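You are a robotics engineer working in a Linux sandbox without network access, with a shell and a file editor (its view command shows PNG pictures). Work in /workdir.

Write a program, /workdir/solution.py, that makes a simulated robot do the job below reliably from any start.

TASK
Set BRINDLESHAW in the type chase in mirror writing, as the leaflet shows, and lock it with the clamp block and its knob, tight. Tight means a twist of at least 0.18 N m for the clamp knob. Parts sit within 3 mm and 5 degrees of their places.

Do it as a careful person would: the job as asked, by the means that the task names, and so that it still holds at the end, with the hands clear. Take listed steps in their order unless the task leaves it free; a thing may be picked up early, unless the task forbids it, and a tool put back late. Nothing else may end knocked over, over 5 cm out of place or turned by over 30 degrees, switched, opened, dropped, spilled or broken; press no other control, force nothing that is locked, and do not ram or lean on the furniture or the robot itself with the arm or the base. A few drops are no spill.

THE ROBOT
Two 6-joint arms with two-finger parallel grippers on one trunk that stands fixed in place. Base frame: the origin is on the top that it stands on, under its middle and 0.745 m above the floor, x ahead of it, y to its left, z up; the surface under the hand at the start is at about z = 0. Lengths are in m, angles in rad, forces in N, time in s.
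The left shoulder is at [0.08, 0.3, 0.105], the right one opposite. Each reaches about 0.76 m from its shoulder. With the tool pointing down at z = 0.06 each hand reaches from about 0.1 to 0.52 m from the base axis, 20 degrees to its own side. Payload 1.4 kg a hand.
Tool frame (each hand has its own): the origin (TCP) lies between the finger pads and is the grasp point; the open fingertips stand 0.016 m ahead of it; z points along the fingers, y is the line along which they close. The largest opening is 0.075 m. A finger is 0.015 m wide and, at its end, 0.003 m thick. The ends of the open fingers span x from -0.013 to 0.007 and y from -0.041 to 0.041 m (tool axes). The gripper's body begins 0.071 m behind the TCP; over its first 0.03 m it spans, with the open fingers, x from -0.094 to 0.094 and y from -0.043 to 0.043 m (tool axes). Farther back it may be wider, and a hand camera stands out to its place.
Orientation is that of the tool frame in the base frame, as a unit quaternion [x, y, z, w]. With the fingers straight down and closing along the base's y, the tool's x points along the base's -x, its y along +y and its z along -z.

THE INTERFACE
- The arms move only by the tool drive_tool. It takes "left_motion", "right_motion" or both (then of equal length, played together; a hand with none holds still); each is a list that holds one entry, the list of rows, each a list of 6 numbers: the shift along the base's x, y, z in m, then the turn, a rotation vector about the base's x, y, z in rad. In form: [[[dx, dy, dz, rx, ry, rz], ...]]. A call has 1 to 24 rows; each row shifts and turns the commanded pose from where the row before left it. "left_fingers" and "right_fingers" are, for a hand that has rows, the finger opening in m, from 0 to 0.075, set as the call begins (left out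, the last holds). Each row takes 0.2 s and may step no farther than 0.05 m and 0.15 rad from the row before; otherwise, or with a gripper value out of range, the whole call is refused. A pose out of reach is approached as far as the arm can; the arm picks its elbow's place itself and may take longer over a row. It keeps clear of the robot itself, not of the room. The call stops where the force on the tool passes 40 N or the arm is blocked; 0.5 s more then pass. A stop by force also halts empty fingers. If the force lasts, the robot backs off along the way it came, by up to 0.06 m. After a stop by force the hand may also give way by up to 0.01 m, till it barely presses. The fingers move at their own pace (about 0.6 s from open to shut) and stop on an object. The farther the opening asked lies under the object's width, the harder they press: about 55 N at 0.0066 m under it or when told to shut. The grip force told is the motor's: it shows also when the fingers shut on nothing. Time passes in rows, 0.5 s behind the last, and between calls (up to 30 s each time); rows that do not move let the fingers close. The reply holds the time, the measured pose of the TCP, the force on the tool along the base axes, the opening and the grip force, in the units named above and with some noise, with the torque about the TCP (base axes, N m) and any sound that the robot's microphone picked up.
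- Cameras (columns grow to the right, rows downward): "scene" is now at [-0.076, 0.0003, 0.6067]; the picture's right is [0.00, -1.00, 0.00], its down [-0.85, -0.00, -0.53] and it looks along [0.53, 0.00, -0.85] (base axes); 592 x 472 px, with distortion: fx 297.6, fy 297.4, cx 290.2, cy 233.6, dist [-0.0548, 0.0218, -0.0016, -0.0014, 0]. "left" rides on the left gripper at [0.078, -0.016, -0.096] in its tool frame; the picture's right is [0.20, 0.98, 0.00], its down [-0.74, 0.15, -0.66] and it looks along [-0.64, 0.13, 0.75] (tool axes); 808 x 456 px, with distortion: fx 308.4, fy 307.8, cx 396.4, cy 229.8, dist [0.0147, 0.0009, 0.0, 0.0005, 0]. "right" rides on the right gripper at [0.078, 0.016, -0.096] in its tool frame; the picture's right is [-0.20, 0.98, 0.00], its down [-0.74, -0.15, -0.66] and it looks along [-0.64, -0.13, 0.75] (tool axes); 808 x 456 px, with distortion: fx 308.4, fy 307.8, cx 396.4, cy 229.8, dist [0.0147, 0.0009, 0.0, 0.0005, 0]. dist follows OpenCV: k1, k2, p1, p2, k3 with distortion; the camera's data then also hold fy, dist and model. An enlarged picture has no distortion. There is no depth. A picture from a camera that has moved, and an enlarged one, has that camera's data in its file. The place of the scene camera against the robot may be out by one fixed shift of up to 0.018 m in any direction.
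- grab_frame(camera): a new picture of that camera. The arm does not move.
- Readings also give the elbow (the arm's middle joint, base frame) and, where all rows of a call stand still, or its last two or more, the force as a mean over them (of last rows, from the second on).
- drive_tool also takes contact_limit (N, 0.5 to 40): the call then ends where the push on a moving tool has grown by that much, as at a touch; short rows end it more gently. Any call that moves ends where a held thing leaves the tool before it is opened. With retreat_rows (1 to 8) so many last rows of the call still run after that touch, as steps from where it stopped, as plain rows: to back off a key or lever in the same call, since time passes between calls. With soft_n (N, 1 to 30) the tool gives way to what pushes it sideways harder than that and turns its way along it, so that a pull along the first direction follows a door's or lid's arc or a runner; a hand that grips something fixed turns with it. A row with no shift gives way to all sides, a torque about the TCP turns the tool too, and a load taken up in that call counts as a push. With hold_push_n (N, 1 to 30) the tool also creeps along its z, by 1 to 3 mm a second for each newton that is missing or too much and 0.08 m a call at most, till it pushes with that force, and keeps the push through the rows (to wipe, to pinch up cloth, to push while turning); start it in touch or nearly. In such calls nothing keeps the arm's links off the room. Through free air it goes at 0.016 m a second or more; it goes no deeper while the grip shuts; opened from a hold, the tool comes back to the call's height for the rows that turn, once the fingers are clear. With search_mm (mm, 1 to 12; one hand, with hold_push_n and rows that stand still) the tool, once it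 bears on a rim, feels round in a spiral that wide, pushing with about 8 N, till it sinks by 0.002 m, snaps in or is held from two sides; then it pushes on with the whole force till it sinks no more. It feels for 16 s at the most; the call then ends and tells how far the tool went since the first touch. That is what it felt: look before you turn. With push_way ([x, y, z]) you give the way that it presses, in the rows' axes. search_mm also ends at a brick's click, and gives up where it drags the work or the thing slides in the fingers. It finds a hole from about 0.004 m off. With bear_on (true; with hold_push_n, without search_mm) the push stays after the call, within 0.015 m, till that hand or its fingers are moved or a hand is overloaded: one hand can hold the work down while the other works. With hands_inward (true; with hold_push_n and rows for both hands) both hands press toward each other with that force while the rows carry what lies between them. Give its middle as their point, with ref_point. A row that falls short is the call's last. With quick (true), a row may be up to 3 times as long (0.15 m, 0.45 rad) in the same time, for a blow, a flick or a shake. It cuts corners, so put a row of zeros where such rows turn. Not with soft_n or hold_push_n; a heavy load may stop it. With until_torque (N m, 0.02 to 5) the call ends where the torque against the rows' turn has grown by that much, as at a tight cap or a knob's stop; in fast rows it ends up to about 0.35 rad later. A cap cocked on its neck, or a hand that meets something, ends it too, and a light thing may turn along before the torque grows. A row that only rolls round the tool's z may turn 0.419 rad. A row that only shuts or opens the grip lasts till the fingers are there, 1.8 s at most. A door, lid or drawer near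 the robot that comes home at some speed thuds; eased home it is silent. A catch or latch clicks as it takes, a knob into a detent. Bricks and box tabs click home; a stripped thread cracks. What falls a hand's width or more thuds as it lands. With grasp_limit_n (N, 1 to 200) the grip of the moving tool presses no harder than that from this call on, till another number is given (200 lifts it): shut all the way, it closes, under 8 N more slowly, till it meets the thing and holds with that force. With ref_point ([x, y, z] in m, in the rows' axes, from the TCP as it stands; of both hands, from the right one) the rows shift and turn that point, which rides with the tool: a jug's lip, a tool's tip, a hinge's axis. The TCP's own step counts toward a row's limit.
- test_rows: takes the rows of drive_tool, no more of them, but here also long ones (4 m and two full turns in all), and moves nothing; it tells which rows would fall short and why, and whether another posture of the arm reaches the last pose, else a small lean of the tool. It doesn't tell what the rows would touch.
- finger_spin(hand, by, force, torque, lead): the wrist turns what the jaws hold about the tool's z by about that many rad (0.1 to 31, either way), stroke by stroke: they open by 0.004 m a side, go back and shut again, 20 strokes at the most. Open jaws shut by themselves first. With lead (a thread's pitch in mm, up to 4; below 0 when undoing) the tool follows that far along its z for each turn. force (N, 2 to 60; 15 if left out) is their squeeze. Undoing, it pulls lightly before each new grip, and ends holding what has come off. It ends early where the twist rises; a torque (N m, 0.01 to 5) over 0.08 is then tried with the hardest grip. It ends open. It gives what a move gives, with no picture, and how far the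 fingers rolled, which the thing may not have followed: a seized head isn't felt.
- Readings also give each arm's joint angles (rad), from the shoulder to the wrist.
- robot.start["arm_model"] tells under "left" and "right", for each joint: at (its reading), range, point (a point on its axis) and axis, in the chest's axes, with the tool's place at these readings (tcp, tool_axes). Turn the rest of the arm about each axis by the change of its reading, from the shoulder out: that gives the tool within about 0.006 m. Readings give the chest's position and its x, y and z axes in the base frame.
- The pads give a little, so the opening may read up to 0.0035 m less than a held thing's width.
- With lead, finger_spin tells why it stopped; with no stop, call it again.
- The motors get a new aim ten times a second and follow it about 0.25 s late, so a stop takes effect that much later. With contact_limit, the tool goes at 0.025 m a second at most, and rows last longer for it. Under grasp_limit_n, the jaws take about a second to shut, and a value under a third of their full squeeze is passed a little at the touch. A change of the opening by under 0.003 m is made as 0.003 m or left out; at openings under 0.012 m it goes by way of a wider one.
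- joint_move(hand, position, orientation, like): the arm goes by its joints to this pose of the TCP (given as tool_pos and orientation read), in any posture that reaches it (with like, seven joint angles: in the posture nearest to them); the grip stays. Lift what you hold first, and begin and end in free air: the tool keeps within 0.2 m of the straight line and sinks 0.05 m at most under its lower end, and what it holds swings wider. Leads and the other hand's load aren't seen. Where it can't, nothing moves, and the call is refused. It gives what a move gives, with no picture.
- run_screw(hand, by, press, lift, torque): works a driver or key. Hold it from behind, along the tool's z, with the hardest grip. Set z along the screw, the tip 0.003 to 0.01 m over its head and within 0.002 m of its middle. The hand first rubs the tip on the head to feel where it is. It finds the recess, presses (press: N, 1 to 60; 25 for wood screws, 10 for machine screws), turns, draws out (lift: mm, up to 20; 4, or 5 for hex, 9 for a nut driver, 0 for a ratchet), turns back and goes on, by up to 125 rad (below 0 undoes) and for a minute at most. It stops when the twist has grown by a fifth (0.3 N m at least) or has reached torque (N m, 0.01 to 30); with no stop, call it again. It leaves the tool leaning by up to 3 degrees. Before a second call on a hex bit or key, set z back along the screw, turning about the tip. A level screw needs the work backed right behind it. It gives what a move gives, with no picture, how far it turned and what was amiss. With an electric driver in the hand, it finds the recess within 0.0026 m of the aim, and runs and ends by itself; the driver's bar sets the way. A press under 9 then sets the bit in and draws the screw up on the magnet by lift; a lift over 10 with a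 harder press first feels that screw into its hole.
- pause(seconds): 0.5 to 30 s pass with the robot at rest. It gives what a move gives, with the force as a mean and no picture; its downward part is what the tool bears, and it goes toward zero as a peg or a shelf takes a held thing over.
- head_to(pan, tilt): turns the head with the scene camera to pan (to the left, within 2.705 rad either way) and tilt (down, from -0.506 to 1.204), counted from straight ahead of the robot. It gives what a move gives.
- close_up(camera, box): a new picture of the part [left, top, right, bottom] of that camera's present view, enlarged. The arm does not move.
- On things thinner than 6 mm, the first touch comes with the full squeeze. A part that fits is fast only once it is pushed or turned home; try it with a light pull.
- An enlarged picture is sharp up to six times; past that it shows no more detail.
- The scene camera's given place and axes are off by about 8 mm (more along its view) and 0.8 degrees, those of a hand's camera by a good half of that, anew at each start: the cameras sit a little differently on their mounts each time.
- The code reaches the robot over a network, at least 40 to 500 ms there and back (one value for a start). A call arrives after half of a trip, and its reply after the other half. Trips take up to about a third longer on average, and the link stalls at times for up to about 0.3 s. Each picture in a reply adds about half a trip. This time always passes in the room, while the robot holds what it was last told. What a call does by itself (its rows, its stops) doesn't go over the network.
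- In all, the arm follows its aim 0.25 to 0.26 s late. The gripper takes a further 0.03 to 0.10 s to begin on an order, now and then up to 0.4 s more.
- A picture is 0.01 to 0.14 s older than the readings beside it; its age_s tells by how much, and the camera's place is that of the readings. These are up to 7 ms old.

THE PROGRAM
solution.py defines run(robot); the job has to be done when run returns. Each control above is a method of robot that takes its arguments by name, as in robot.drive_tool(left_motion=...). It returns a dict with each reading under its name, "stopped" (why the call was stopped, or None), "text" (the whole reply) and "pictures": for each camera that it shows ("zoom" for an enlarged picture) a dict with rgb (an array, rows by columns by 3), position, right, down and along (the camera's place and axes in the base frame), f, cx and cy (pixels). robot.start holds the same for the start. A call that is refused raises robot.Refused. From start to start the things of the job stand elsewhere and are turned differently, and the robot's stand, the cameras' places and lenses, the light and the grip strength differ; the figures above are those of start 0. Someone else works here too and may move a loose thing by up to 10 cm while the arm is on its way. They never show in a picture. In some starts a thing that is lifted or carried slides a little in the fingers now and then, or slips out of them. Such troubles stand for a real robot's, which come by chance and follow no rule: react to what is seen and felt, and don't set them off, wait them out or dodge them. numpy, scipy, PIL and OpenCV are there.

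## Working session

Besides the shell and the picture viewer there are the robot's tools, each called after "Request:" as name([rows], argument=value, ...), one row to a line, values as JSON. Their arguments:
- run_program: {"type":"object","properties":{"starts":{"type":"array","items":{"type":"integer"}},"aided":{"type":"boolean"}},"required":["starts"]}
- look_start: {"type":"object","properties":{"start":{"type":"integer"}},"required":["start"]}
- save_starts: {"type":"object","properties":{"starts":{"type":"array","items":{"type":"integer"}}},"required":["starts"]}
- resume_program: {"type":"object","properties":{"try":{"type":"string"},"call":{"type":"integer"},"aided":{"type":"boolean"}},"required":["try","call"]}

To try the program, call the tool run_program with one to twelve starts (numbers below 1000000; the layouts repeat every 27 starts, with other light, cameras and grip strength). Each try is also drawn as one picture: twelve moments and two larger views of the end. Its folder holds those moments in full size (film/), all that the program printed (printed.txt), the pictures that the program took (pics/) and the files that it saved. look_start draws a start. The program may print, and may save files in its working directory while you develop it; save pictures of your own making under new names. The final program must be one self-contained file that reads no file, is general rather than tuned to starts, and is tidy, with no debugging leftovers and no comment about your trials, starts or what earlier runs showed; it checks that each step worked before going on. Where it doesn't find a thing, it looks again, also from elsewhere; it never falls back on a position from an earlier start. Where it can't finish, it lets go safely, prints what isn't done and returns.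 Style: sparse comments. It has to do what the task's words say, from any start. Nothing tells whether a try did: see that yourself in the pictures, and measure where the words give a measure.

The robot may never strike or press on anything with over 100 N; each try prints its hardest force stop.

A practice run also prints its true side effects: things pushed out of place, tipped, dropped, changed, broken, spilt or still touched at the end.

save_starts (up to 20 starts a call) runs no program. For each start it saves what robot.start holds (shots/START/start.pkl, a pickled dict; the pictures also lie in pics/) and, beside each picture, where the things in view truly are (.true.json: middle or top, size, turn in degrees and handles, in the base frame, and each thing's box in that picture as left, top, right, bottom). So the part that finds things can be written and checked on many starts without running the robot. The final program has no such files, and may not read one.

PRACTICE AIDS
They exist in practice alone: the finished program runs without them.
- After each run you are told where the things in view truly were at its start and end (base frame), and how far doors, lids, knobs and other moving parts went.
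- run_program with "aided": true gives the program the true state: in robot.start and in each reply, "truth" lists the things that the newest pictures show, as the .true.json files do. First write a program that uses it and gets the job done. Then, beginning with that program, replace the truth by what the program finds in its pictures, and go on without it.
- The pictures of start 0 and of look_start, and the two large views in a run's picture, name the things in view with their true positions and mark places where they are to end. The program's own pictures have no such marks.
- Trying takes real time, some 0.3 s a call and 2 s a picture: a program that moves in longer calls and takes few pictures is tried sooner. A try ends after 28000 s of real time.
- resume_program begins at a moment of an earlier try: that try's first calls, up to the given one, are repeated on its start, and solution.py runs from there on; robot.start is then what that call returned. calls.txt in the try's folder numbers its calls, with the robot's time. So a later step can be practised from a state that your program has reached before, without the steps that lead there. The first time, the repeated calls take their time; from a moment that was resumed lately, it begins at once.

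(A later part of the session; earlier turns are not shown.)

```bash
cd /workdir; sed -n 1780,2345p solution.py
```

```text
                q = steps[-1]
        if not stops:
            raise Trouble(f"no free way for the {arm.name} arm")
        steps, k = [], 0
        while k < len(stops) - 1:
            j = next(j for j in range(len(stops) - 1, k, -1) if j == k + 1 or joined(stops[k], stops[j]))
            steps, k = steps + self.path(arm, stops[k], stops[j]), j
        return steps


WORD = "BRINDLESHAW"
PARTS = (*WORD, "block", "knob")
TIGHT = 0.4
KNOB_RUN = 2 * math.pi * (STUD_TOP - FLOOR - BLOCK[2]) / PITCH
SETBACKS = Trouble, ValueError, LookupError, cv2.error
# Heading from the shoulder, roll of the hand and distance from the shoulder.
LOOKOUTS = ((0.9, 0, 0.2), (0.1, 0, 0.2), (-0.7, 0, 0.2), (0.9, -1.5, 0.32), (0.9, 1.5, 0.2), (1.7, 1.5, 0.32),
            (0.9, 0, 0.32), (-0.7, 1.5, 0.2), (-1.4, 0, 0.2), (1.7, 0, 0.2))


def place_of(name):
    """Where a part belongs, in the frame of the chase. The word starts at the end that is away from the stud."""
    if name == "block":
        return pose((STUD_X - HOLE_X, 0, FLOOR))
    if name == "knob":
        return pose((STUD_X, 0, FLOOR + BLOCK[2]))
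    k = WORD.index(name)
    play = (1.0 + 0.15 * k) * MM
    return pose((CHANNEL_END - play - sum(WIDTH[c] for c in WORD[:k]) - WIDTH[name] / 2, 0, FLOOR))


def unturned(g):
    return pose(r=(0, 0, -yaw_of(g))) @ g


def turning(at, g, first, last):
    """Tool poses that turn a knob about its axis from one heading to another."""
    return [pose(at, (0, 0, yaw)) @ g for yaw in np.linspace(first, last, int(abs(first - last) / 0.11) + 2)]


class Job(Planner):
    def __init__(self, robot):
        super().__init__(robot)
        self.tried, self.misjudged, self.turned = Counter(), Counter(), 0.0

    def go(self, arm, q, fingers=None):
        arm.reset_aim()
        steps = self.route(arm, q, max(fingers or arm.opening, 0.04))
        arm.move(steps[:-1] + [q + arm.lead(q - arm.q)] * 2, fingers=fingers)

    def travel(self, arm, t, fingers=None):
        self.park(arm.other)
        self.go(arm, arm.joints(t), fingers)

    def park(self, arm):
        q = self.rest(arm)
        if np.abs(q - arm.q).max() > 0.1:
            self.go(arm, q)

    def tour(self, arm, lookouts):
        """Takes an arm to each of the lookouts that it can get to."""
        for heading, roll, radius in lookouts:
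            t = perch(arm.name, heading, radius) @ pose(r=(0, 0, roll * SIDE[arm.name]))
            if self.can_reach(arm, t, 0.025):
                try:
                    self.travel(arm, t, None if arm.holds else 0.075)
                except Trouble:
                    continue
                yield arm

    def viewpoints(self):
        """Moves the head and the arms from one place to look from to the next."""
        for arm in sorted(self.arms, key=lambda arm: -np.abs(arm.q - self.rest(arm)).max()):
            if not arm.holds:
                arm.grip(0.075)
                yield arm
        for pans, lookouts in (((0, 0.8, -0.8), ()), ((-0.8, 0, 0.8, 1.7, -1.7), LOOKOUTS[:3]),
                               ((-0.8, 0, 0.8), LOOKOUTS[3:])):
            for pan in pans:
                self.head.turn(pan)
                yield self.head
            for arm in self.arms:
                for _ in self.tour(arm, lookouts):
                    yield arm
                    self.head.turn(SIDE[arm.name] * 0.8)
                    yield self.head
                self.park(arm)

    def search(self, *names):
        cameras = self.viewpoints()
        while self.missing(names):
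            camera = next(cameras, None)
            if not camera:
                raise NotFound("not found: " + ", ".join(sorted(self.missing(names))))
            self.scan(camera, self.missing(EVERYTHING))

    def survey(self):
        for arm in self.arms:
            arm.calibrate()
        for pan in (0, 0.8, -0.8, -1.7, -2.6, 1.7, 2.6):
            if abs(pan) < 1 or self.card_seen < 60:
                self.head.turn(pan)
                self.scan(self.head, self.missing(EVERYTHING) | {"card"})
        for arm in self.arms:
            for _ in self.tour(arm, LOOKOUTS[:3]):
                if not arm.calibrated:
                    arm.calibrate()
                self.scan(arm, EVERYTHING - {"card"})
            self.park(arm)
        for pan in (-0.8, 0, 0.8):
            self.head.turn(pan)
            self.scan(self.head, self.missing(EVERYTHING) | {"card", "chase"})
            self.map_clutter(self.look(self.head))
        self.search("chase", *PARTS)

    def map_clutter(self, view):
        g = Ground(view, 0.008, 0.015)
        warm = g.tint((1, 0, -1))
        for i, j in np.argwhere(g.seen & (warm > g.usual(warm) + 0.09)):
            xy = g.low + g.step * np.array([j, i])
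            away = {name: apart(pose((*xy, 0)), t) for name, t in self.world.things().items()}
            if min(away.values(), default=1) < 0.12 and away.get("block", 1) > 0.05:
                self.clutter.append(xy)

    def spot_again(self, arm, name):
        """Looks at a thing from close by, and forgets where it was if it is not in view."""
        w = self.world
        at = apply(w[name], (0, 0, 0.015))
        if name == "chase":
            seen = self.follow(name, [self.look(arm, apply(arm.tool, (0, 0, 0.03)), 0.05), self.look(arm)], 0.005)
        elif fallen(name) or askew(w[name]) or name in self.dropped - WIDTH.keys():
            seen = self.find_fallen(arm, part_of(name), apply(w[name], size_of(name) * (0, 0, 0.5)))
            if seen and seen != name:
                raise Trouble(f"{part_of(name)} lies another way up")
        elif name in WIDTH:
            view = self.look(arm, at, 0.045)
            seen = name in self.read_letters(view, at, 0.04, set(WIDTH))
            if not seen and name in w and all(apart(w[name], t) > 0.012 for other, t in w.things().items()
                                              if other not in (name, "chase")):
                seen = self.follow(name, [view])
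        else:
            seen = self.follow(name, [self.look(arm, at, 0.045)])
        if not seen and name not in self.scan(arm, {name}):
            w.forget(name)
            raise Trouble(f"{name} is not where it was")

    def goal(self, name):
        return self.world["chase"] @ place_of(part_of(name))

    def ways_to_set(self, name):
        """(cost, arm, grip) for all that can put a part in its place, or right a fallen one, the cheapest first."""
        if fallen(name):
            return [(cost, arm, righting_grasp(name, turn))
                    for turn, cost in ((math.pi, 0), (0, 0.3)) for arm in self.arms]
        if name != "knob":
            return self.ways_to_hold(name, self.goal(name), True)
        arcs = [(arm, lean, self.arc(arm, self.goal(name)[:3, 3], knob_grasp(0, lean)))
                for arm in self.arms for lean in KNOB_LEANS]
        return cheapest((arc[0] + abs(lean) + 0.1 * (k % 3 > 0), arm, knob_grasp(k * math.pi / 6, lean))
                        for arm, lean, arc in arcs if arc for k in range(12))

    def ranked(self, name, ways):
        t = self.world[name]
        return cheapest((cost + self.crowding(arm, name, t, g) + 0.3 * self.tried[name, arm, g.tobytes()], arm, g)
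                        for cost, arm, g in ways)

    def effort_to_take(self, arm, name, t, g):
        return self.effort(arm, t, g, self.surroundings(arm), max(width_in(name, g) + 0.011, 0.04))

    def choose(self, name):
        """The arm and the grip with which to take a part up: one that can set it, or else one to pass it on."""
        here = self.world[name]
        ways = self.ranked(name, [(cost + effort, arm, g) for cost, arm, g in self.ways_to_set(name)
                                  if (effort := self.effort_to_take(arm, name, here, g)) is not None])
        if ways and ways[0][0] < 2.5:
            return ways[0][1:]
        firsts = self.ranked(name, self.ways_to_hold(name, here, False))
        for cost, arm, g in firsts[:6]:
            relay = self.relay_for(arm, *put_down(name, g))
            if relay and not (ways and ways[0][0] < cost + relay[0] + 1):
                return arm, g
        if ways or firsts:
            return (ways or firsts)[0][1:]
        self.world.forget(name)
        raise Trouble(f"no arm can take {name}")

    def relay_for(self, arm, name, g):
        onward = self.ways_to_set(name)[:4]
        return self.relay(name, arm, g, onward, self.goal(name)[:2, 3]) if onward else None

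    def reach(self, arm, name, g):
        """Brings the open fingers around a part, looking at it on the way."""
        w = self.world
        planned = w[name]

        def wanted():
            return w[name] @ pose(r=(0, 0, yaw_of(planned) - yaw_of(w[name]))) @ g if name == "knob" else w[name] @ g
        self.travel(arm, carried(planned) @ g, fingers=min(width_in(name, g) + 0.024, 0.075))
        self.spot_again(arm, name)
        if (apart(planned, w[name]) > 0.03 or np.linalg.norm(rotvec(inv(arm.tool) @ wanted())) > 0.5
                or self.effort_to_take(arm, name, wanted() @ inv(g), g) is None):
            raise Trouble(f"{name} lies elsewhere")
        above = lift(size_of(name)[2] + 0.005 - finger_reach(g, 0)[0])
        for _ in range(3):
            arm.settle(above @ wanted(), tries=2)
            if not self.follow(name, [self.look(arm, apply(w[name], (0, 0, 0.015)), 0.03)]):
                raise Trouble(f"{name} is not under the hand")
            if apart(wanted(), arm.tool) < 0.9 * MM:
                break
        arm.line(wanted())
        if arm.tool[2, 3] - wanted()[2, 3] > 6 * MM:
            raise Trouble(f"the fingers do not get down around {name}")

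    def pick(self, name):
        w = self.world
        arm, g = self.choose(name)
        way = name, arm, g.tobytes()
        self.tried[way] += 1
        try:
            self.reach(arm, name, g)
        except Stopped:
            self.tried[way] += 5
            raise
        # The pads may square up a part that they meet askew.
        width, slack = width_in(name, g), 0.02 * abs(g[2, 1])
        arm.grip(max(width - slack - 0.008, 0), 5)
        self.check_grip(arm, name, width, slack)
        t = w[name]
        w.forget(name)
        self.taken.add(part_of(name))
        arm.holds, arm.in_hand = name, inv(arm.tool) @ t
        if 0.1 < abs(g[2, 1]) < 0.4:
            arm.in_hand = rolled(math.atan(g[2, 1] / g[2, 2])) @ arm.in_hand
        arm.in_hand[1, 3] -= apply(arm.in_hand, size_of(name) * (0, 0, 0.5))[1]
        arm.line(carried(t) @ inv(t) @ arm.tool, 0.012)
        self.check_held(arm)
        self.dropped.discard(name)

    @staticmethod
    def check_grip(arm, name, width, slack=0.0):
        if not -4 * MM - slack < arm.opening - width < MM or arm.squeeze < 4:
            raise Trouble(f"{name} is not alone between the fingers")

    def look_at_held(self, arm):
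        return self.look(arm, apply(arm.tool @ arm.in_hand, (0, 0, 0.012)), 0.03 + 0.02 * (arm.holds == "block"))

    def check_held(self, arm, view=None):
        if arm.squeeze < 10 or not self.sight_held(arm, view or self.look_at_held(arm)):
            raise Trouble(f"{arm.holds} is not seen in the hand")

    def release(self, arm, level):
        """Lets go of a part that stands on a level, and lifts the hand off it."""
        arm.relax()
        name, t = arm.holds, arm.tool @ arm.in_hand
        arm.grip(min(arm.opening + 0.01, 0.075))
        arm.holds = None
        self.remember(name, t)
        self.world.put(name, pose((*t[:2, 3], level), (0, 0, yaw_of(t))), standing(0.0025, 0.04))
        self.world.tie(name, arm)
        arm.line(lift(0.004) @ carried(t) @ inv(t) @ arm.tool, 0.01)

    def set_down(self, arm):
        """Puts the held part on a free place, from where it can be taken another way."""
        name, g = put_down(arm.holds, inv(arm.in_hand))
        tipped = g @ arm.in_hand
        for _ in range(4):
            relay = ("chase" in self.world and self.relay_for(arm, name, g)
                     or self.relay(name, arm, g, [(0, arm, g)], arm.tool[:2, 3]))
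            if not relay:
                raise Trouble(f"no place to put {name} down")
            t = relay[1]
            # The place counts as taken unless all goes well there.
            self.clutter.append(t[:2, 3])
            self.travel(arm, carried(t) @ g)
            view = self.look(arm, t[:3, 3], 0.06)
            self.hide_held(view)
            if max(self.wood_around(view, t, radius) for radius in (0.012, 0.025, 0.035)) < 0.15:
                break
        self.sight_held(arm, self.look_at_held(arm))
        down = t @ tipped @ inv(arm.in_hand)
        arm.line(lift(0.01) @ down, 0.01)
        arm.line(lift(-0.002) @ down, 0.004)
        self.clutter.pop()
        arm.holds, arm.in_hand = name, arm.in_hand @ inv(tipped)
        self.release(arm, 0)
        self.spot_again(arm, name)

    def held_in_chase(self, arm, down=False):
        """Looks at the chase and at the held part, and tells where the part is in the chase's frame."""
        views = [self.look(arm, apply(arm.tool, (0, 0, 0.02)), 0.045), self.look(arm)]
        if down:
            self.sight_held(arm, views[0], (1,))
        else:
            self.check_held(arm, views[0])
        if not self.follow("chase", views):
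            raise Trouble("the chase is not under the hand")
        return self.felt_in_chase(arm)

    def tool_for(self, arm, t):
        return self.world["chase"] @ t @ inv(arm.in_hand)

    def felt_in_chase(self, arm):
        return (inv(self.world["chase"]) @ arm.tool @ arm.in_hand)[:3, 3]

    def hover(self, arm, t, tolerance):
        """Holds the part still at t in the chase's frame, within the tolerances along x and y."""
        for k in range(8):
            arm.settle(self.tool_for(arm, t), min(tolerance), 3)
            if (np.abs(self.held_in_chase(arm) - t[:3, 3])[:2] < np.add(tolerance, 0.1 * MM * k)).all():
                return
        raise Trouble(f"{arm.holds} does not come to rest over its place")

    def approach(self, arm, t):
        self.travel(arm, self.tool_for(arm, carried(t)))
        self.spot_again(arm, "chase")
        self.check_held(arm)
        if not self.can_set(arm) or apart(self.tool_for(arm, t), arm.tool) > 0.03:
            raise Trouble(f"{arm.holds} cannot be set from here")

    def set_letter(self, arm):
        name = arm.holds
        free = min([place_of(name)[0, 3] - 2 * MM]
                   + [t[0, 3] - (WIDTH[c] + WIDTH[name]) / 2 for c, t in self.row.items()])
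        self.approach(arm, pose((free, 0, FLOOR)))
        for gap in (4 * MM, 6 * MM, 9 * MM, 12 * MM):
            back = pose((free - gap, 0, FLOOR))
            self.hover(arm, lift(0.015) @ back, (2 * MM, 0.9 * MM))
            arm.line(self.tool_for(arm, lift(MM) @ back))
            if self.felt_in_chase(arm)[2] < FLOOR + 0.0055:
                break
            arm.line(lift(0.012) @ arm.tool)
        else:
            raise Trouble(f"{name} does not go into the chase")
        # A held letter is judged a little off, by an amount that goes with the arm and the way round of the grip.
        manner = arm, arm.in_hand[0, 0] > 0
        self.slide(arm, pose((-self.misjudged[manner], 0, 0)) @ place_of(name))
        felt = self.felt_in_chase(arm)[0] + self.misjudged[manner]
        self.leave_in_chase(arm)
        seen = (inv(self.world["chase"]) @ self.world[name])[0, 3]
        self.misjudged[manner] += 0.6 * np.clip(seen - felt, -3 * MM, 3 * MM)

    def slide(self, arm, place):
        """Moves the held letter along the chase's floor to a place, pushing the row ahead of it if need be."""
        early, late, most = np.array((-0.7, 0.7, 9) if arm.holds == WORD[-1] else (-2.5, 1.2, 6)) * MM
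        ahead, way, looked = MM, 1, False
        for _ in takewhile(lambda _: ahead < most, range(16)):
            short = place[0, 3] - self.felt_in_chase(arm)[0]
            if not early < short < late:
                if short * way < 0:
                    ahead, way = ahead / 2 - way * MM / 2, -way
                arm.line(self.tool_for(arm, pose((ahead, 0, MM)) @ place), 0.003)
                ahead, looked = ahead + way * 0.8 * MM, False
            elif looked:
                break
            else:
                arm.relax()
                self.held_in_chase(arm, down=True)
                looked = True

    def leave_in_chase(self, arm):
        """Lets go of a part, and measures from above where it has come to sit."""
        w, name = self.world, arm.holds
        self.release(arm, FLOOR)
        above = arm.tool
        for shift in ((0, 0, 0.04), (-0.04, 0, 0.04), (0.02, 0, 0.01)):
            t = pose(w["chase"][:3, :3] @ shift) @ above
            arm.line(t if self.can_reach(arm, t, 0.012) else arm.tool, 0.02, fingers=0.075)
            views = [self.look(arm, apply(w[name], (0, 0, 0.02)), 0.045), self.look(arm)]
            if self.follow("chase", views) and self.follow(name, views[:1]):
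                return
        w.forget(name)
        raise Trouble(f"{name} is not seen in the chase")

    def tries_at(self, arm, place):
        """Shifts with which to try a place. Depth is what the camera judges least well, so they go along its view."""
        toward = (inv(self.world["chase"]) @ arm.eye - place)[:3, 3] * (1, 1, 0)
        return [pose(off * MM * toward / np.linalg.norm(toward)) for off in (0, 1.6, -1.6, 3.2, -3.2)]

    def set_block(self, arm):
        self.approach(arm, place_of("block"))
        for shift in self.tries_at(arm, place_of("block")):
            place = shift @ place_of("block")
            self.hover(arm, lift(STUD_TOP - FLOOR + 0.0045) @ place, (0.6 * MM, 0.5 * MM))
            arm.line(self.tool_for(arm, lift(STUD_TOP - FLOOR - 0.008) @ place), 0.003)
            if self.felt_in_chase(arm)[2] < STUD_TOP - 0.003:
                break
            arm.line(lift(0.008) @ arm.tool)
        else:
            raise Trouble("the block does not go over the stud")
        arm.line(self.tool_for(arm, lift(-MM) @ place), 0.004)
        if self.felt_in_chase(arm)[2] > FLOOR + 0.006:
            raise Trouble("the block does not go down into the chase")
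        self.leave_in_chase(arm)

    def knob_arc(self, arm, g):
        return self.arc(arm, self.goal("knob")[:3, 3], unturned(g))

    def set_knob(self, arm):
        """Starts the knob on the stud, and lets go only once a light pull shows that the thread has caught."""
        _, first, last = self.knob_arc(arm, inv(arm.in_hand))

        def on_stud():
            return pose((STUD_X, 0, STUD_TOP), (0, 0, first - yaw_of(inv(arm.in_hand)) - yaw_of(self.world["chase"])))

        def resists_pull():
            arm.relax()
            before = arm.tool[2, 3]
            for _ in range(2):
                arm.line(lift(0.005) @ arm.tool)
            return arm.tool[2, 3] - before < 2.2 * MM
        self.approach(arm, on_stud())
        for shift in self.tries_at(arm, on_stud()):
            self.hover(arm, lift(0.004) @ shift @ on_stud(), (0.5 * MM, 0.5 * MM))
            arm.dip(self.felt_in_chase(arm)[2] - STUD_TOP + 0.004)
            if np.linalg.norm(self.felt_in_chase(arm)[:2] - (shift @ on_stud())[:2, 3]) < 3 * MM:
                at = (lift(-0.002) @ arm.tool @ arm.in_hand)[:3, 3]
                arm.drive(arm.along(turning(at, unturned(inv(arm.in_hand)), first, last)), until_torque=0.35)
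                if resists_pull():
                    break
            arm.line(lift(0.008) @ arm.tool)
            self.held_in_chase(arm)
        else:
            raise Trouble("the knob does not go onto the stud")
        self.turned = first - last
        self.release(arm, STUD_TOP - PITCH)
        self.world.loosen("knob", [0, 0, 1.5 * MM, 0, 0, 0])

    def tighten(self):
        """Runs the knob down the stud stroke by stroke with a light grip, and then turns it tight with a hard one."""
        w, ways = self.world, self.ways_to_set("knob")
        if not ways:
            raise Trouble("no arm can turn the knob")
        arm, g = ways[0][1], unturned(ways[0][2])
        _, first, last = self.knob_arc(arm, g)
        self.reach(arm, "knob", pose(r=(0, 0, first - yaw_of(w["knob"]))) @ g)

        def sweep(a, b):
            return arm.along(turning(w["knob"][:3, 3], g, a, b))

        def open_and_turn_back(look):
            turn = (first - last) / 2 - math.remainder(yaw_of(arm.tool) - (first + last) / 2, 2 * math.pi)
            self.turned += turn
            w["knob"][2, 3] -= PITCH * turn / (2 * math.pi)
            arm.grip(2 * KNOB_R + 0.014, 2)
            arm.move(sweep(first - turn, first))
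            if look:
                w.loosen("knob", [MM, MM, MM / 2, 0, 0, 0.1])
                if not self.follow("knob", [self.look(arm, apply(w["knob"], (0, 0, 0.015)), 0.04)]):
                    raise Trouble("the knob is not on the stud")
            wanted = pose(w["knob"][:3, 3], (0, 0, first)) @ g
            if np.linalg.norm((wanted - arm.tool)[:3, 3]) > 2.5 * MM:
                arm.line(wanted)

        def turns_tight():
            arm.grip(0, 6, grasp_limit_n=200)
            twists = [0.0, 0.0]
            for yaw in np.arange(first, max(last, first - 1), -0.035):
                arm.move(sweep(yaw, yaw - 0.035)[-1:] * 2)
                twists.append(arm.twist)
                if np.mean(twists[-3:]) > TIGHT:
                    return True
            return False

        for stroke in takewhile(lambda _: self.turned < 2 * KNOB_RUN, range(100)):
            arm.grip(0, 6, grasp_limit_n=12)
            self.check_grip(arm, "knob", 2 * KNOB_R)
            stopped = arm.drive(sweep(first, last), until_torque=0.35)
            # A knob that has come down on the block either stops the hand or slips between the fingers.
            if stopped and "torque" not in stopped and "left the tool" not in stopped:
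                raise Stopped(stopped)
            firm = stopped or self.turned > KNOB_RUN - 2 * math.pi
            open_and_turn_back(firm or stroke % 4 == 0)
            if firm:
                if turns_tight():
                    arm.relax()
                    arm.grip(2 * KNOB_R + 0.014)
                    arm.drive(arm.straight(lift(0.04) @ arm.tool, 0.01))
                    return
                open_and_turn_back(False)
        raise Trouble("the knob does not get tight")

    def can_set(self, arm):
        name, g = arm.holds, inv(arm.in_hand)
        if fallen(name) or abs(g[2, 1]) > 0.1:
            return False
        if name == "knob":
            return g[2, 2] < -0.9 and self.knob_arc(arm, g) is not None
        low, _, front = finger_reach(g, SHOULDER)
        return (abs(g[1, 1]) > 0.9 and 8.5 * MM < low < 17 * MM and front < size_of(name)[0] / 2 + 1.2 * MM
                and self.effort(arm, self.goal(name), g, self.surroundings(arm), 0.03) is not None)

    def in_place(self, name, slack):
        """Whether a part sits at its place; the last letter has to leave room for the block."""
        miss = difference(self.goal(name), self.world[name], np.zeros(3))
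        if name == "knob":
            return np.linalg.norm(miss[:2]) < 7.5 * MM and miss[2] > -4 * MM and np.linalg.norm(miss[3:5]) < 0.15
        along = (0.9 if name == WORD[-1] else 3.3) * MM + slack
        return (np.abs(miss[[0, 1, 2, 5]]) < (along, 2.5 * MM, 4 * MM, 0.08)).all()

    def recover(self):
        """Opens the hands that hold nothing, and lifts both clear of the work."""
        for arm in self.arms:
            if arm.holds and arm.squeeze < 10:
                self.dropped.add(part_of(arm.holds))
                self.remember(arm.holds, arm.tool @ arm.in_hand)
                arm.holds = None
            if not arm.holds:
                arm.grip(min(max(arm.opening + 0.01, 0.035), 0.075), grasp_limit_n=200)
            clear = 0.1 if "block" in self.row else 0.085
            if arm.tool[2, 3] < clear - 0.007:
                arm.drive(arm.straight(lift(clear - arm.tool[2, 3]) @ arm.tool, 0.01))

    def bring(self, name):
        """Takes one step after the other till a part is in its place. Tells what kept it from that, if anything."""
        w, patience, fails, trouble = self.world, 24, 0, "it does not stay in its place"
        for step in takewhile(lambda _: patience > 0, range(60)):
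            try:
                self.search("chase", name)
                arm = next((arm for arm in self.arms if arm.holds), None)
                if arm and fails < 2 and self.can_set(arm):
                    {"block": self.set_block, "knob": self.set_knob}.get(name, self.set_letter)(arm)
                elif arm:
                    self.set_down(arm)
                elif name not in w or not self.in_place(name, 0.1 * MM * min(step, 6)):
                    fails = 0
                    self.pick(self.known_as(name))
                else:
                    if name == "knob":
                        self.tighten()
                    self.row[name] = pose(((inv(w["chase"]) @ w[name])[0, 3], 0, place_of(name)[2, 3]))
                    w.forget(name)
                    return None
            except SETBACKS as error:
                trouble, fails, patience = str(error), fails + 1, patience - (7 if isinstance(error, NotFound) else 1)
                self.recover()
        return trouble

    def withdraw(self):
        """Puts down what is still held and takes the hands clear."""
        for arm in self.arms:
            with suppress(*SETBACKS):
                if arm.holds:
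                    self.set_down(arm)
            if arm.holds:
                arm.drive(arm.straight(lift(-(arm.tool @ arm.in_hand)[2, 3]) @ arm.tool), contact_limit=10)
                arm.holds = None
            self.recover()
        for arm in self.arms:
            with suppress(Trouble):
                self.park(arm)


def run(robot):
    job = Job(robot)
    try:
        job.survey()
    except SETBACKS:
        job.recover()
    for k, name in enumerate(PARTS):
        trouble = job.bring(name)
        if trouble:
            print(f"Not done: {', '.join(PARTS[k:])} ({trouble}).")
            break
    else:
        print(f"{WORD} is set and the knob is tight.")
    job.withdraw()
```

```bash
cd /workdir; sed -n 1490,1780p solution.py
```

```text
GRIP_LOW = 11.9 * MM
CARRY = 0.054
FINGER_SIDE = np.vstack([np.linspace(a, b, 25) for a, b in (((7, 0, -8), (7, 0, 16)), ((7, 0, 16), (-5.3, 0, 16)),
                                                             ((-5.3, 0, 16), (-25, 0, -8)))]) * MM
# Turn about the part's z, lean about the closing line, and how little that way of holding is liked.
SETTING_GRIPS = ((0, 0, 0), (0, -0.18, 0.1), (0, 0.2, 0.3), (0, -0.35, 0.3), (0, 0.4, 1.5),
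                 (math.pi, -0.35, 0.6), (math.pi, -0.2, 1.2))
BLOCK_GRIPS = (*SETTING_GRIPS, (math.pi, 0, 1.2), (math.pi, 0.2, 1.3), (math.pi, 0.4, 1.5))
KNOB_LEANS = (0, -0.3, 0.3)
# The hand leans this far to take a fallen part, and as far the other way to put it down; its weight does the rest.
RIGHTING, STEEPEST = 0.63, 0.7
MOVING_GRIPS = tuple((turn, lean, cost) for turn in np.arange(4) * math.pi / 2
                     for lean, cost in ((0, 0.3), (-0.35, 0.65), (0.3, 0.6), (-0.58, 1.5), (-0.66, 1.7)))


def finger_reach(t, top):
    """The fingers' lowest point in a part's frame, and from where to where along x they reach below top."""
    p = apply(t, FINGER_SIDE)
    low = p[p[:, 2] < max(top, p[:, 2].min() + MM)]
    return p[:, 2].min(), low[:, 0].min(), low[:, 0].max()


@lru_cache(None)
def grasp(name, turn, lean, setting, depth=0.0):
    """The tool in a part's frame. For setting, the fingers keep clear of the part's neighbour in the row."""
    t = pose(r=rot((0, 0, turn * setting)) @ rot((math.pi, 0, 0)) @ rot((0, lean, 0)))
    t[2, 3] = (GRIP_LOW if setting else size_of(name)[2] - depth) - finger_reach(t, 0)[0]
    _, back, front = finger_reach(t, min(size_of(name)[2], SHOULDER))
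    if name != "knob" or lean:
        t[0, 3] = -(back + front) / 2
    if setting:
        t[0, 3] = min(t[0, 3], size_of(name)[0] / 2 - front - 1.3 * MM)
    return t if setting else pose(r=(0, 0, turn)) @ t


def knob_grasp(turn, lean):
    return grasp("knob", turn, lean, False, KNOB_H - KNOB_NECK)


def righting_grasp(name, turn):
    t = pose(r=rot((0, 0, turn)) @ rot((math.pi, 0, 0)) @ rot((0, -RIGHTING * math.cos(turn), 0)))
    t[2, 3] = max(size_of(name)[2] / 2 - 6 * MM, 2.5 * MM) - finger_reach(t, 0)[0]
    t[0, 3] = -apply(t, (0, 0, TIP))[0] - 2 * MM
    return t


def put_down(name, g):
    """The name of a part held by the grip g once it is put down, and the tool in the frame that it comes to rest in."""
    size, square = size_of(name), abs(g[2, 1]) < 0.3
    if square and fallen(name) and g[0, 2] < -0.45:
        tip, lie = max(math.asin(g[0, 2]) - RIGHTING, -math.pi / 2), int(name[-1])
        g = pose((size[2] / 2, 0, 0), (0, tip, 0)) @ pose((size[0] / 2, 0, 0)) @ g
        return (part_of(name) + "1", g) if lie == 4 else (part_of(name), pose(r=(0, 0, -lie * math.pi / 2)) @ g)
    if square and g[2, 2] < -math.cos(STEEPEST):
        return name, g
    upright = rot(np.cross((0, 0, 1), g[:3, 2]) / np.sinc(math.acos(-g[2, 2]) / math.pi))
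    return name, pose((0, 0, np.abs(upright[2]) @ size / 2), upright) @ lift(-size[2] / 2) @ g


def grips(name, setting):
    if name == "knob":
        return [(knob_grasp(turn, lean), abs(lean)) for turn in np.arange(24) * math.pi / 12
                for lean in (*KNOB_LEANS, -0.55, 0.55)]
    if setting:
        return [(grasp(name, turn, lean, True), cost)
                for turn, lean, cost in (BLOCK_GRIPS if name == "block" else SETTING_GRIPS)]
    depths = [(20 * MM if name == "knob1" else 13 * MM, 0)]
    if fallen(name) and part_of(name) in WIDTH:
        # A fallen letter is taken by its top, above the rim of a tray.
        depths = [(5.5 * MM, 0), (4 * MM, 0.4)]
    found = [(g, cost + more) for turn, lean, cost in MOVING_GRIPS for depth, more in depths
             if width_in(name, g := grasp(name, turn, lean, False, depth)) < 0.04]
    ends = (-0.022, 0.022) if size_of(name)[0] > 0.05 else ()
    return found + [(pose((x, 0, 0)) @ g, cost + 0.5) for g, cost in found for x in ends]


def edge_grips(name, t):
    """Grips from above for a letter or the block that has come to rest on an edge."""
    heading = round(math.atan2(t[2, 1], t[2, 0]) / (math.pi / 2)) * math.pi / 2
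    middle = pose(size_of(name) * (0, 0, 0.5), rot((0, 0, heading)) @ rot((0, 0.72, 0)))
    found = [(middle @ pose(r=rot((0, 0, turn)) @ rot((math.pi, 0, 0)) @ rot((0, lean, 0))) @ lift(depth - TIP),
              cost + more) for turn, lean, cost in MOVING_GRIPS
             for depth, more in ((3 * MM, 0.3), (-8 * MM, 1.5 + 10 * abs(math.sin(turn))))]
    return [(g, cost) for g, cost in found if width_in(name, g) < 0.04]


def rolled(angle):
    return lift(TIP) @ pose(r=(angle, 0, 0)) @ lift(-TIP)


def swayed(choices):
    """The same grips with the hand tilted sideways about its fingertips, as it has to be near the foot of an arm."""
    return [(g @ rolled(angle), cost + 1) for g, cost in choices for angle in (-0.36, -0.2, 0.2, 0.36)]


def width_in(name, g):
    return 2 * KNOB_R if name == "knob" else np.abs(g[:3, 1]) @ (size_of(name) - (0, 0, 2 * MM))


def cheapest(ways):
    return sorted(ways, key=lambda way: way[0])


def carried(t):
    return lift(max(CARRY - t[2, 3], 0.035)) @ t


def perch(hand, heading, radius=0.2, z=0.155):
    a = SIDE[hand] * heading
    return pose((0.06 + radius * math.cos(a), 0.3 * SIDE[hand] + radius * math.sin(a), z),
                rot((0, 0, a)) @ rot((0, math.pi, 0)))


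class Planner(Sight):
    """Chooses grips, places and ways that the arms can take without touching anything."""

    def __init__(self, robot):
        super().__init__(robot)
        self.rng = np.random.default_rng(0)

    def fixtures(self):
        return MAST + (card_solids(self.world["card"]) if "card" in self.world else [])

    def clearance(self, arm, q, opening, solids):
        return min(distance(points_of(arm.solids(q, opening)[1:]), solids), arm.leeway(q, opening) + 0.012)

    def rest(self, arm):
        """Joints at which an arm is out of the other's way."""
        choices = [arm.joints(perch(arm.name, heading)) for heading in (0.9, 1.3, 0.5, 0.1)]
        return next((q for q in choices if self.clearance(arm, q, 0.04, self.fixtures()) > 0.03), choices[-1])

    def strain(self, arm, t):
        """How near a tool pose takes an arm to its limits: 0 with room to spare, None beyond them."""
        q = arm.joints(t)
        room = min((q - Q_LOW).min(), (Q_HIGH - q).min(), (q[2] - 0.45) / 2)
        return None if room < 0.06 else max(0.25 - room, 0) * 4 + max(0.8 - q[2], 0) * 5

    def brushes(self, arm, t, tool, opening):
        """Whether a hand that leans far over to the part at t would touch the top, a tray or another thing."""
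        things = [s for name, there in self.all_things().items() if apart(t, there) > 0.008
                  for s in solids_of(name, there)]
        points = np.vstack([points_of(things), *[(*xy, 0.012) for xy in self.clutter]])
        return (tool[2, 2] > -math.cos(STEEPEST)
                or distance(points, arm.solids(arm.joints(tool), opening)[HAND - 2:]) < 0.007)

    def effort(self, arm, t, g, solids, opening):
        """The cost of holding a part at t by the grip g and of lifting it from there, or None if it cannot be done."""
        tools = [t @ g, carried(t) @ g]
        strains = [self.strain(arm, tool) for tool in tools]
        if None in strains or tools[0][2, 2] > -math.cos(0.5) and self.brushes(arm, t, tools[0], opening):
            return None
        room = min(self.clearance(arm, arm.joints(tool), opening, solids) for tool in tools)
        if room < 0.008:
            return None
        # Near its own body, the robot may refuse the small moves with which the tool is settled.
        leeway = min(arm.leeway(arm.joints(tool), opening) for tool in tools)
        return max(strains) + 25 * max(0.045 - room, 0) + 100 * max(0.02 - room, 0) + 150 * max(0.018 - leeway, 0)

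    def surroundings(self, arm):
        return self.fixtures() + arm.other.solids(self.rest(arm.other), 0.04)

    def can_reach(self, arm, t, room):
        return (self.strain(arm, t) is not None
                and self.clearance(arm, arm.joints(t), 0.075, self.surroundings(arm)) > room)

    def neighbours(self, name):
        return [s for other, t in self.all_things().items() if other != name for s in solids_of(other, t)]

    def crowding(self, arm, name, t, g):
        """A cost for open fingers that would come down askew, or on or near other things."""
        tool, width = t @ g, width_in(name, g)
        tips = [apply(tool, FINGER_SIDE + (0, s * (width / 2 + y), 0)) for s in (1, -1) for y in (0.003, 0.01, 0.017)]
        roots = points_of(arm.solids(arm.joints(tool), width + 0.016)[-3:-1])
        room = min(distance(np.vstack([*tips, roots]), self.neighbours(name)), np.min(tips, (0, 1))[2])
        return 1000 * max(0.0015 - room, 0) + 4 * abs(tool[2, 1])

    def ways_to_hold(self, name, t, setting):
        """(cost, arm, grip) for all that can take a part at t, the cheapest first."""
        found, choices = [], grips(name, setting)
        if not setting and part_of(name) != "knob":
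            choices += edge_grips(name, t) if t[2, 2] < 0.9 else swayed(choices)
        for arm in self.arms:
            solids = self.surroundings(arm)
            for g, cost in choices:
                effort = self.effort(arm, t, g, solids, width_in(name, g) + 0.016)
                if effort is not None:
                    found.append((cost + effort, arm, g))
        return cheapest(found)

    def arc(self, arm, at, g):
        """(cost, first, last): the headings between which an arm can best turn the knob at a place, clockwise."""
        solids, step, best = self.surroundings(arm), math.pi / 18, None
        efforts = [self.effort(arm, pose(at, (0, 0, -k * step)), g, solids, 0.045) for k in range(36)]
        for k in range(36):
            span = list(takewhile(lambda effort: effort is not None, (efforts[(k + j) % 36] for j in range(14))))
            for n in range(4, len(span) + 1):
                way = max(span[:n]) + 2.5 / (n - 1), -k * step, -(k + n - 1) * step
                best = min(best or way, way)
        return best

    def spots(self, name, near):
        """Free places on the top, the nearest to a point first."""
        things = [*self.world.things().values(), *(foot[0] for foot in FEET)]
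        hull = cv2.convexHull(np.float32([t[:2, 3] for t in things] + self.clutter))
        solids = self.neighbours(name) + MAST + grown(FEET, 0.015)
        grid = np.stack(np.meshgrid(np.arange(-0.1, 0.5, 0.02), np.arange(-0.6, 0.61, 0.02)), -1).reshape(-1, 2)
        room = 0.03 + size_of(name)[0] / 2
        for xy in grid[np.argsort(np.linalg.norm(grid - near, axis=1))]:
            if (cv2.pointPolygonTest(hull, tuple(map(float, xy)), True) > 0.01
                    and distance(np.array([(*xy, 0.01)]), solids) > room
                    and all(np.linalg.norm(xy - at) > room for at in self.clutter)):
                yield xy

    def relay(self, name, arm, g, onward, near):
        """(cost, pose) of a place where an arm can put a part down for one of the onward ways to take it up."""
        solids = {a: self.surroundings(a) for a in self.arms}
        opening, best = max(width_in(name, g) + 0.016, 0.04), None
        for count, xy in enumerate(self.spots(name, near)):
            for yaw in np.arange(12) * math.pi / 6:
                t = pose((*xy, 0), (0, 0, yaw))
                if self.strain(arm, t @ g) is None:
                    continue
                for cost, taker, h in onward:
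                    if self.strain(taker, t @ h) is None or best and cost > best[0]:
                        continue
                    efforts = [self.effort(a, t, grip, solids[a], opening) for a, grip in ((arm, g), (taker, h))]
                    if None not in efforts:
                        total = cost + sum(efforts) + self.crowding(taker, name, t, h) + np.linalg.norm(xy - near)
                        best = min(best or (total, t), (total, t), key=lambda b: b[0])
            if best and best[0] < onward[0][0] + 0.25 + 0.005 * count:
                break
        return best

    def path(self, arm, a, b):
        """Joint steps from a to b on which the tool does not sag."""
        first, last = (arm.tool_at(q)[2, 3] for q in (a, b))
        steps = []
        for s in np.linspace(0, 1, int(np.abs(b - a).max() / 0.07) + 2)[1:]:
            q = a + s * (b - a)
            t = arm.tool_at(q)
            level = arm.joints(lift(max(first + s * (last - first) - t[2, 3], 0)) @ t)
            if np.abs(level - q).max() < 0.5:
                q = np.clip(level, np.minimum(Q_LOW + 0.02, q), np.maximum(Q_HIGH - 0.02, q))
            steps.append(q)
        return steps

    def waypoints(self, arm, goal):
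        """Random joints with the tool high and pointing down, in turn near an end of a way and anywhere between."""
        for k in range(1500):
            if k % 3:
                spread = self.rng.uniform(0.05, 0.4) * np.array([1, 0.5, 0.7, 0.7, 0.7, 2])
                q = self.rng.normal((arm.q, goal)[k % 3 - 1], spread)
            else:
                q = inverse(arm.name, perch(arm.name, 0, *self.rng.uniform((0.12, 0.09), (0.4, 0.16))))
                q[0] = self.rng.uniform(min(arm.q[0], goal[0]) - 0.6, max(arm.q[0], goal[0]) + 0.6)
                q[5] = self.rng.uniform(-1.9, 1.9)
            t = arm.tool_at(q)
            if (Q_LOW + 0.06 < q).all() and (q < Q_HIGH - 0.06).all() and t[2, 3] > 0.09 and t[2, 2] < -0.85:
                yield q

    def route(self, arm, goal, opening):
        """Joint steps to the goal: straight if that is free, otherwise by two trees that grow from both ends."""
        solids = self.fixtures() + arm.other.solids()
        rooms = [(end, self.clearance(arm, end, opening, solids) - 0.002) for end in (arm.q, goal)]

        def free(q):
            """Less room will do near an end of the way that has less."""
            need = min(0.025, *(room + 0.01 * max(np.abs(q - end).max() - 0.5, 0) for end, room in rooms))
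            return self.clearance(arm, q, opening, solids) > need

        def free_steps(a, b):
            return list(takewhile(free, self.path(arm, a, b)))

        def joined(a, b):
            return len(free_steps(a, b)) == len(self.path(arm, a, b))
        ways, stops = [[[arm.q]], [[goal]]], [arm.q, goal] if joined(arm.q, goal) else None
        for k, q in enumerate(takewhile(lambda _: not stops, self.waypoints(arm, goal))):
            ends = []
            for tree in ways[::1 - 2 * (k % 2)]:
                way = min(tree, key=lambda way: np.linalg.norm((way[-1] - q) * (1, 1, 1, 1, 1, 0.4)))
                steps = free_steps(way[-1], q)
                if not steps:
                    break
                tree.append(way + steps[-1:])
                ends.append(tree[-1])
                if len(ends) == 2 and np.abs(steps[-1] - q).max() < 1e-3:
                    first, second = ends[::1 - 2 * (k % 2)]
                    stops = first + second[-2::-1]
                q = steps[-1]
```

```bash
cd /workdir; grep -n "" runs/052_start1101/notes.txt | cut -c1-220 | awk '/pick E|set_letter E|E /{f=1} f{print; n++} n>70{exit}' ; cat an128.py
```

```text
17:9 verify scene E 0.88 0.92 117 [-0.7  0.7 -0.9 -0.1 -0.0 -1.6]
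18:9 verify scene W 0.89 0.91 139 [ 0.0  0.5  0.3 -0.1 -0.2 -2.3]
19:9 verify scene R 0.9 0.91 121 [ 0.2  0.5 -0.4 -0.0 -0.1 -2.1]
20:9 verify scene A 0.89 0.91 118 [-0.9  1.3 -2.0 -0.1 -0.1 -2.4]
21:9 verify scene I 0.91 0.91 98 [-1.5  1.8 -2.4  0.1 -0.1 -1.5]
22:9 verify scene T 0.88 0.9 111 [-1.2  0.8 -1.1 -0.0 -0.1 -1.7]
23:9 verify scene L 0.58 0.45 104 [ 1.6  1.5  3.0  0.2  0.1 -2.6]
24:9 verify scene L 0.27 0.29 103 [-0.6 -0.0  1.5  0.0  0.2 -3.6]
25:9 verify scene T 0.26 0.29 109 [-0.5 -0.1  1.7  0.0  0.2 -4.0]
26:9 verify scene L 0.32 0.35 103 [ 0.2  3.2  0.1  0.0 -0.1 -1.5]
27:9 verify scene T 0.29 0.3 110 [-0.3 -3.8 -0.4 -0.0 -0.1  5.7]
28:9 verify scene I 0.29 0.34 96 [-0.9 -0.6  0.2  0.0  0.2 -3.7]
29:9 verify scene L 0.28 0.37 103 [ 0.0  0.1  1.0  0.1 -0.2 -0.4]
30:9 NEW H
31:9    truth H [  1.3 -12.4  -0.0   0.2] 
32:9 NEW E
33:9    truth E [ -0.1 -11.2  -0.0   0.3] 
34:9 NEW W
35:9    truth W [  0.0 -12.5   0.0  -0.4] 
36:9 NEW R
37:9    truth R [  1.2 -11.6  -0.0  -0.1] 
38:9 NEW A
39:9    truth A [ -2.0 -11.5  -0.0  -0.5] 
40:9 NEW I
41:9    truth I [ -1.7 -12.7  -0.0   0.4] 
42:9 NEW T
43:10 verify scene D 0.85 0.84 119 [ 1.2  1.1 -1.3  0.0 -0.1  2.4]
44:10 verify scene S 0.88 0.88 116 [ 1.3  1.1 -1.0  0.0 -0.0  2.2]
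45:10 NEW D
46:10    truth D [  3.5 -16.3  -0.1  -1.0] 
47:10 NEW S
48:10    truth S [  4.3 -16.3  -0.0  -1.2] 
49:13 verify scene card 0.9 0.92 79 [-1.9  2.1 -4.1  0.1  0.1  1.4]
50:14 verify scene T 0.9 0.94 110 [-0.6  0.7 -0.0 -0.0 -0.1 -1.5]
51:14 verify scene L 0.56 0.45 104 [ 2.3 -0.5  0.3 -0.0  0.0 -1.7]
52:14 verify scene L 0.34 0.36 103 [ 0.4  1.6  0.2 -0.0  0.0 -1.5]
53:14 verify scene T 0.29 0.29 110 [-0.9 -2.9 -0.4  0.1 -0.0  6.9]
54:15 verify scene T 0.21 0.23 109 [ 0.7  0.2  0.4  0.0  0.0 -2.1]
55:15 verify scene L 0.21 0.25 104 [-0.7 -2.7  1.2 -0.0 -0.0 -6.9]
56:18 verify scene card 0.86 0.94 93 [-0.9  2.5 -3.3 -0.0  0.2 -0.2]
57:19 verify scene T 0.84 0.86 109 [-0.4  0.1 -0.6  0.0 -0.1 -1.6]
58:19 verify scene L 0.57 0.48 104 [ 1.0  0.5  2.0  0.1  0.1 -1.5]
59:19 verify scene L 0.29 0.36 103 [ 0.5  3.5  0.3 -0.1  0.1 -0.3]
60:19 verify scene T 0.18 0.21 110 [-0.8 -0.4  0.4  0.0 -0.0  3.5]
61:21 reset aim True [ 0.5  0.4 -0.6  0.2 -0.0  0.5]
62:21 route right 0 14 [np.float64(0.03), np.float64(0.073)]
63:23 reset aim True [ 1.6 -0.4  0.6 -0.2  2.0 -0.3]
64:23 route left 0 14 [np.float64(0.128), np.float64(0.073)]
65:25 route left 0 12 [np.float64(0.072), np.float64(0.072)]
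66:28 contrast -1.44
67:28 verify left block 0.76 0.68 296 [  12.8   -6.4  -12.9   -4.0    3.5 -179.6]
68:28    truth block [ 0.9  0.6  0.0 -0.3] 
69:29 verify left knob 0.86 0.84 164 [ 1.9 -7.7 -3.2  0.1 -0.1 -4.6]
70:29    truth knob [  -1.9    6.1   -0.1 -121.2] 
71:30 verify left E 0.92 0.9 108 [-0.2  0.3  0.1 -0.0 -0.0 -3.8]
72:30 verify left L 0.17 0.18 104 [ 0.7 -0.4  0.1  0.0 -0.0 -3.6]
73:30 verify left T 0.15 0.14 111 [-1.1 -0.4  0.1  0.0 -0.1  2.6]
74:30 verify left I 0.2 0.22 98 [ 0.2 -1.2  0.3  0.1 -0.0 -3.5]
75:30 verify left L 0.13 0.15 104 [-0.0  0.5  0.1 -0.0 -0.0 -0.6]
76:30 verify left I 0.14 0.12 93 [ 0.6 -0.1  0.1 -0.0  0.0  3.2]
77:30 verify left L 0.13 0.14 97 [-0.6 -0.4  0.1  0.0 -0.0 -0.4]
78:30    truth E [-1.4 -0.5 -0.0 -1.0] 
79:30 route left 0 11 [np.float64(0.073), np.float64(0.068)]
80:31 route right 0 1 [np.float64(0.072), np.float64(0.073)]
81:34 verify right N 0.85 0.85 116 [ 0.9  2.3 -2.3  1.4 -2.6  0.3]
82:34 verify right L 0.86 0.88 103 [ 1.3  1.4 -0.4  1.5 -1.7  0.1]
83:34 verify right D 0.85 0.91 108 [ 1.2  1.5 -1.1  1.7 -2.4  0.3]
84:34 verify right C 0.84 0.85 119 [-0.4 -2.3  3.8  1.5 -2.4 -0.0]
85:34 verify right C 0.84 0.85 119 [-0.4 -2.3  3.8  1.5 -2.4 -0.0]
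86:34 verify right B 0.81 0.86 120 [ 0.7  1.3 -0.5  0.7 -1.7 -0.1]
87:34 verify right L 0.3 0.28 95 [ 7.1 -4.2 -6.8  1.6  1.5 -0.6]
import sys,math,numpy as np
W=dict(B=13.7,R=14.4,I=9.6,N=15.8,D=15.3,L=12.7,E=13.2,S=14.2,H=15.0)
exec(open('dev.py').read())
WORD="BRINDLESHAW"
def design(name):
    if name=='block': return STUD_X-HOLE_X
    if name=='knob': return STUD_X
    k=WORD.index(name); return CHANNEL_END-0.0003*(k+1)-sum(WIDTH[c] for c in WORD[:k])-WIDTH[name]/2
for line in sys.stdin:
    v=list(map(float,line.split())); s,cx,cy,a=v[:4]; p=np.array(v[4:]).reshape(-1,2)-(cx,cy); a=math.radians(a)
    x=p@(math.cos(a),math.sin(a)); y=p@(-math.sin(a),math.cos(a))
    e=x-[design(n)*1e3 for n in [*WORD,'block','knob']]
    print(int(s),'along',np.round(e,1),'across max',np.abs(y).max().round(1))
```

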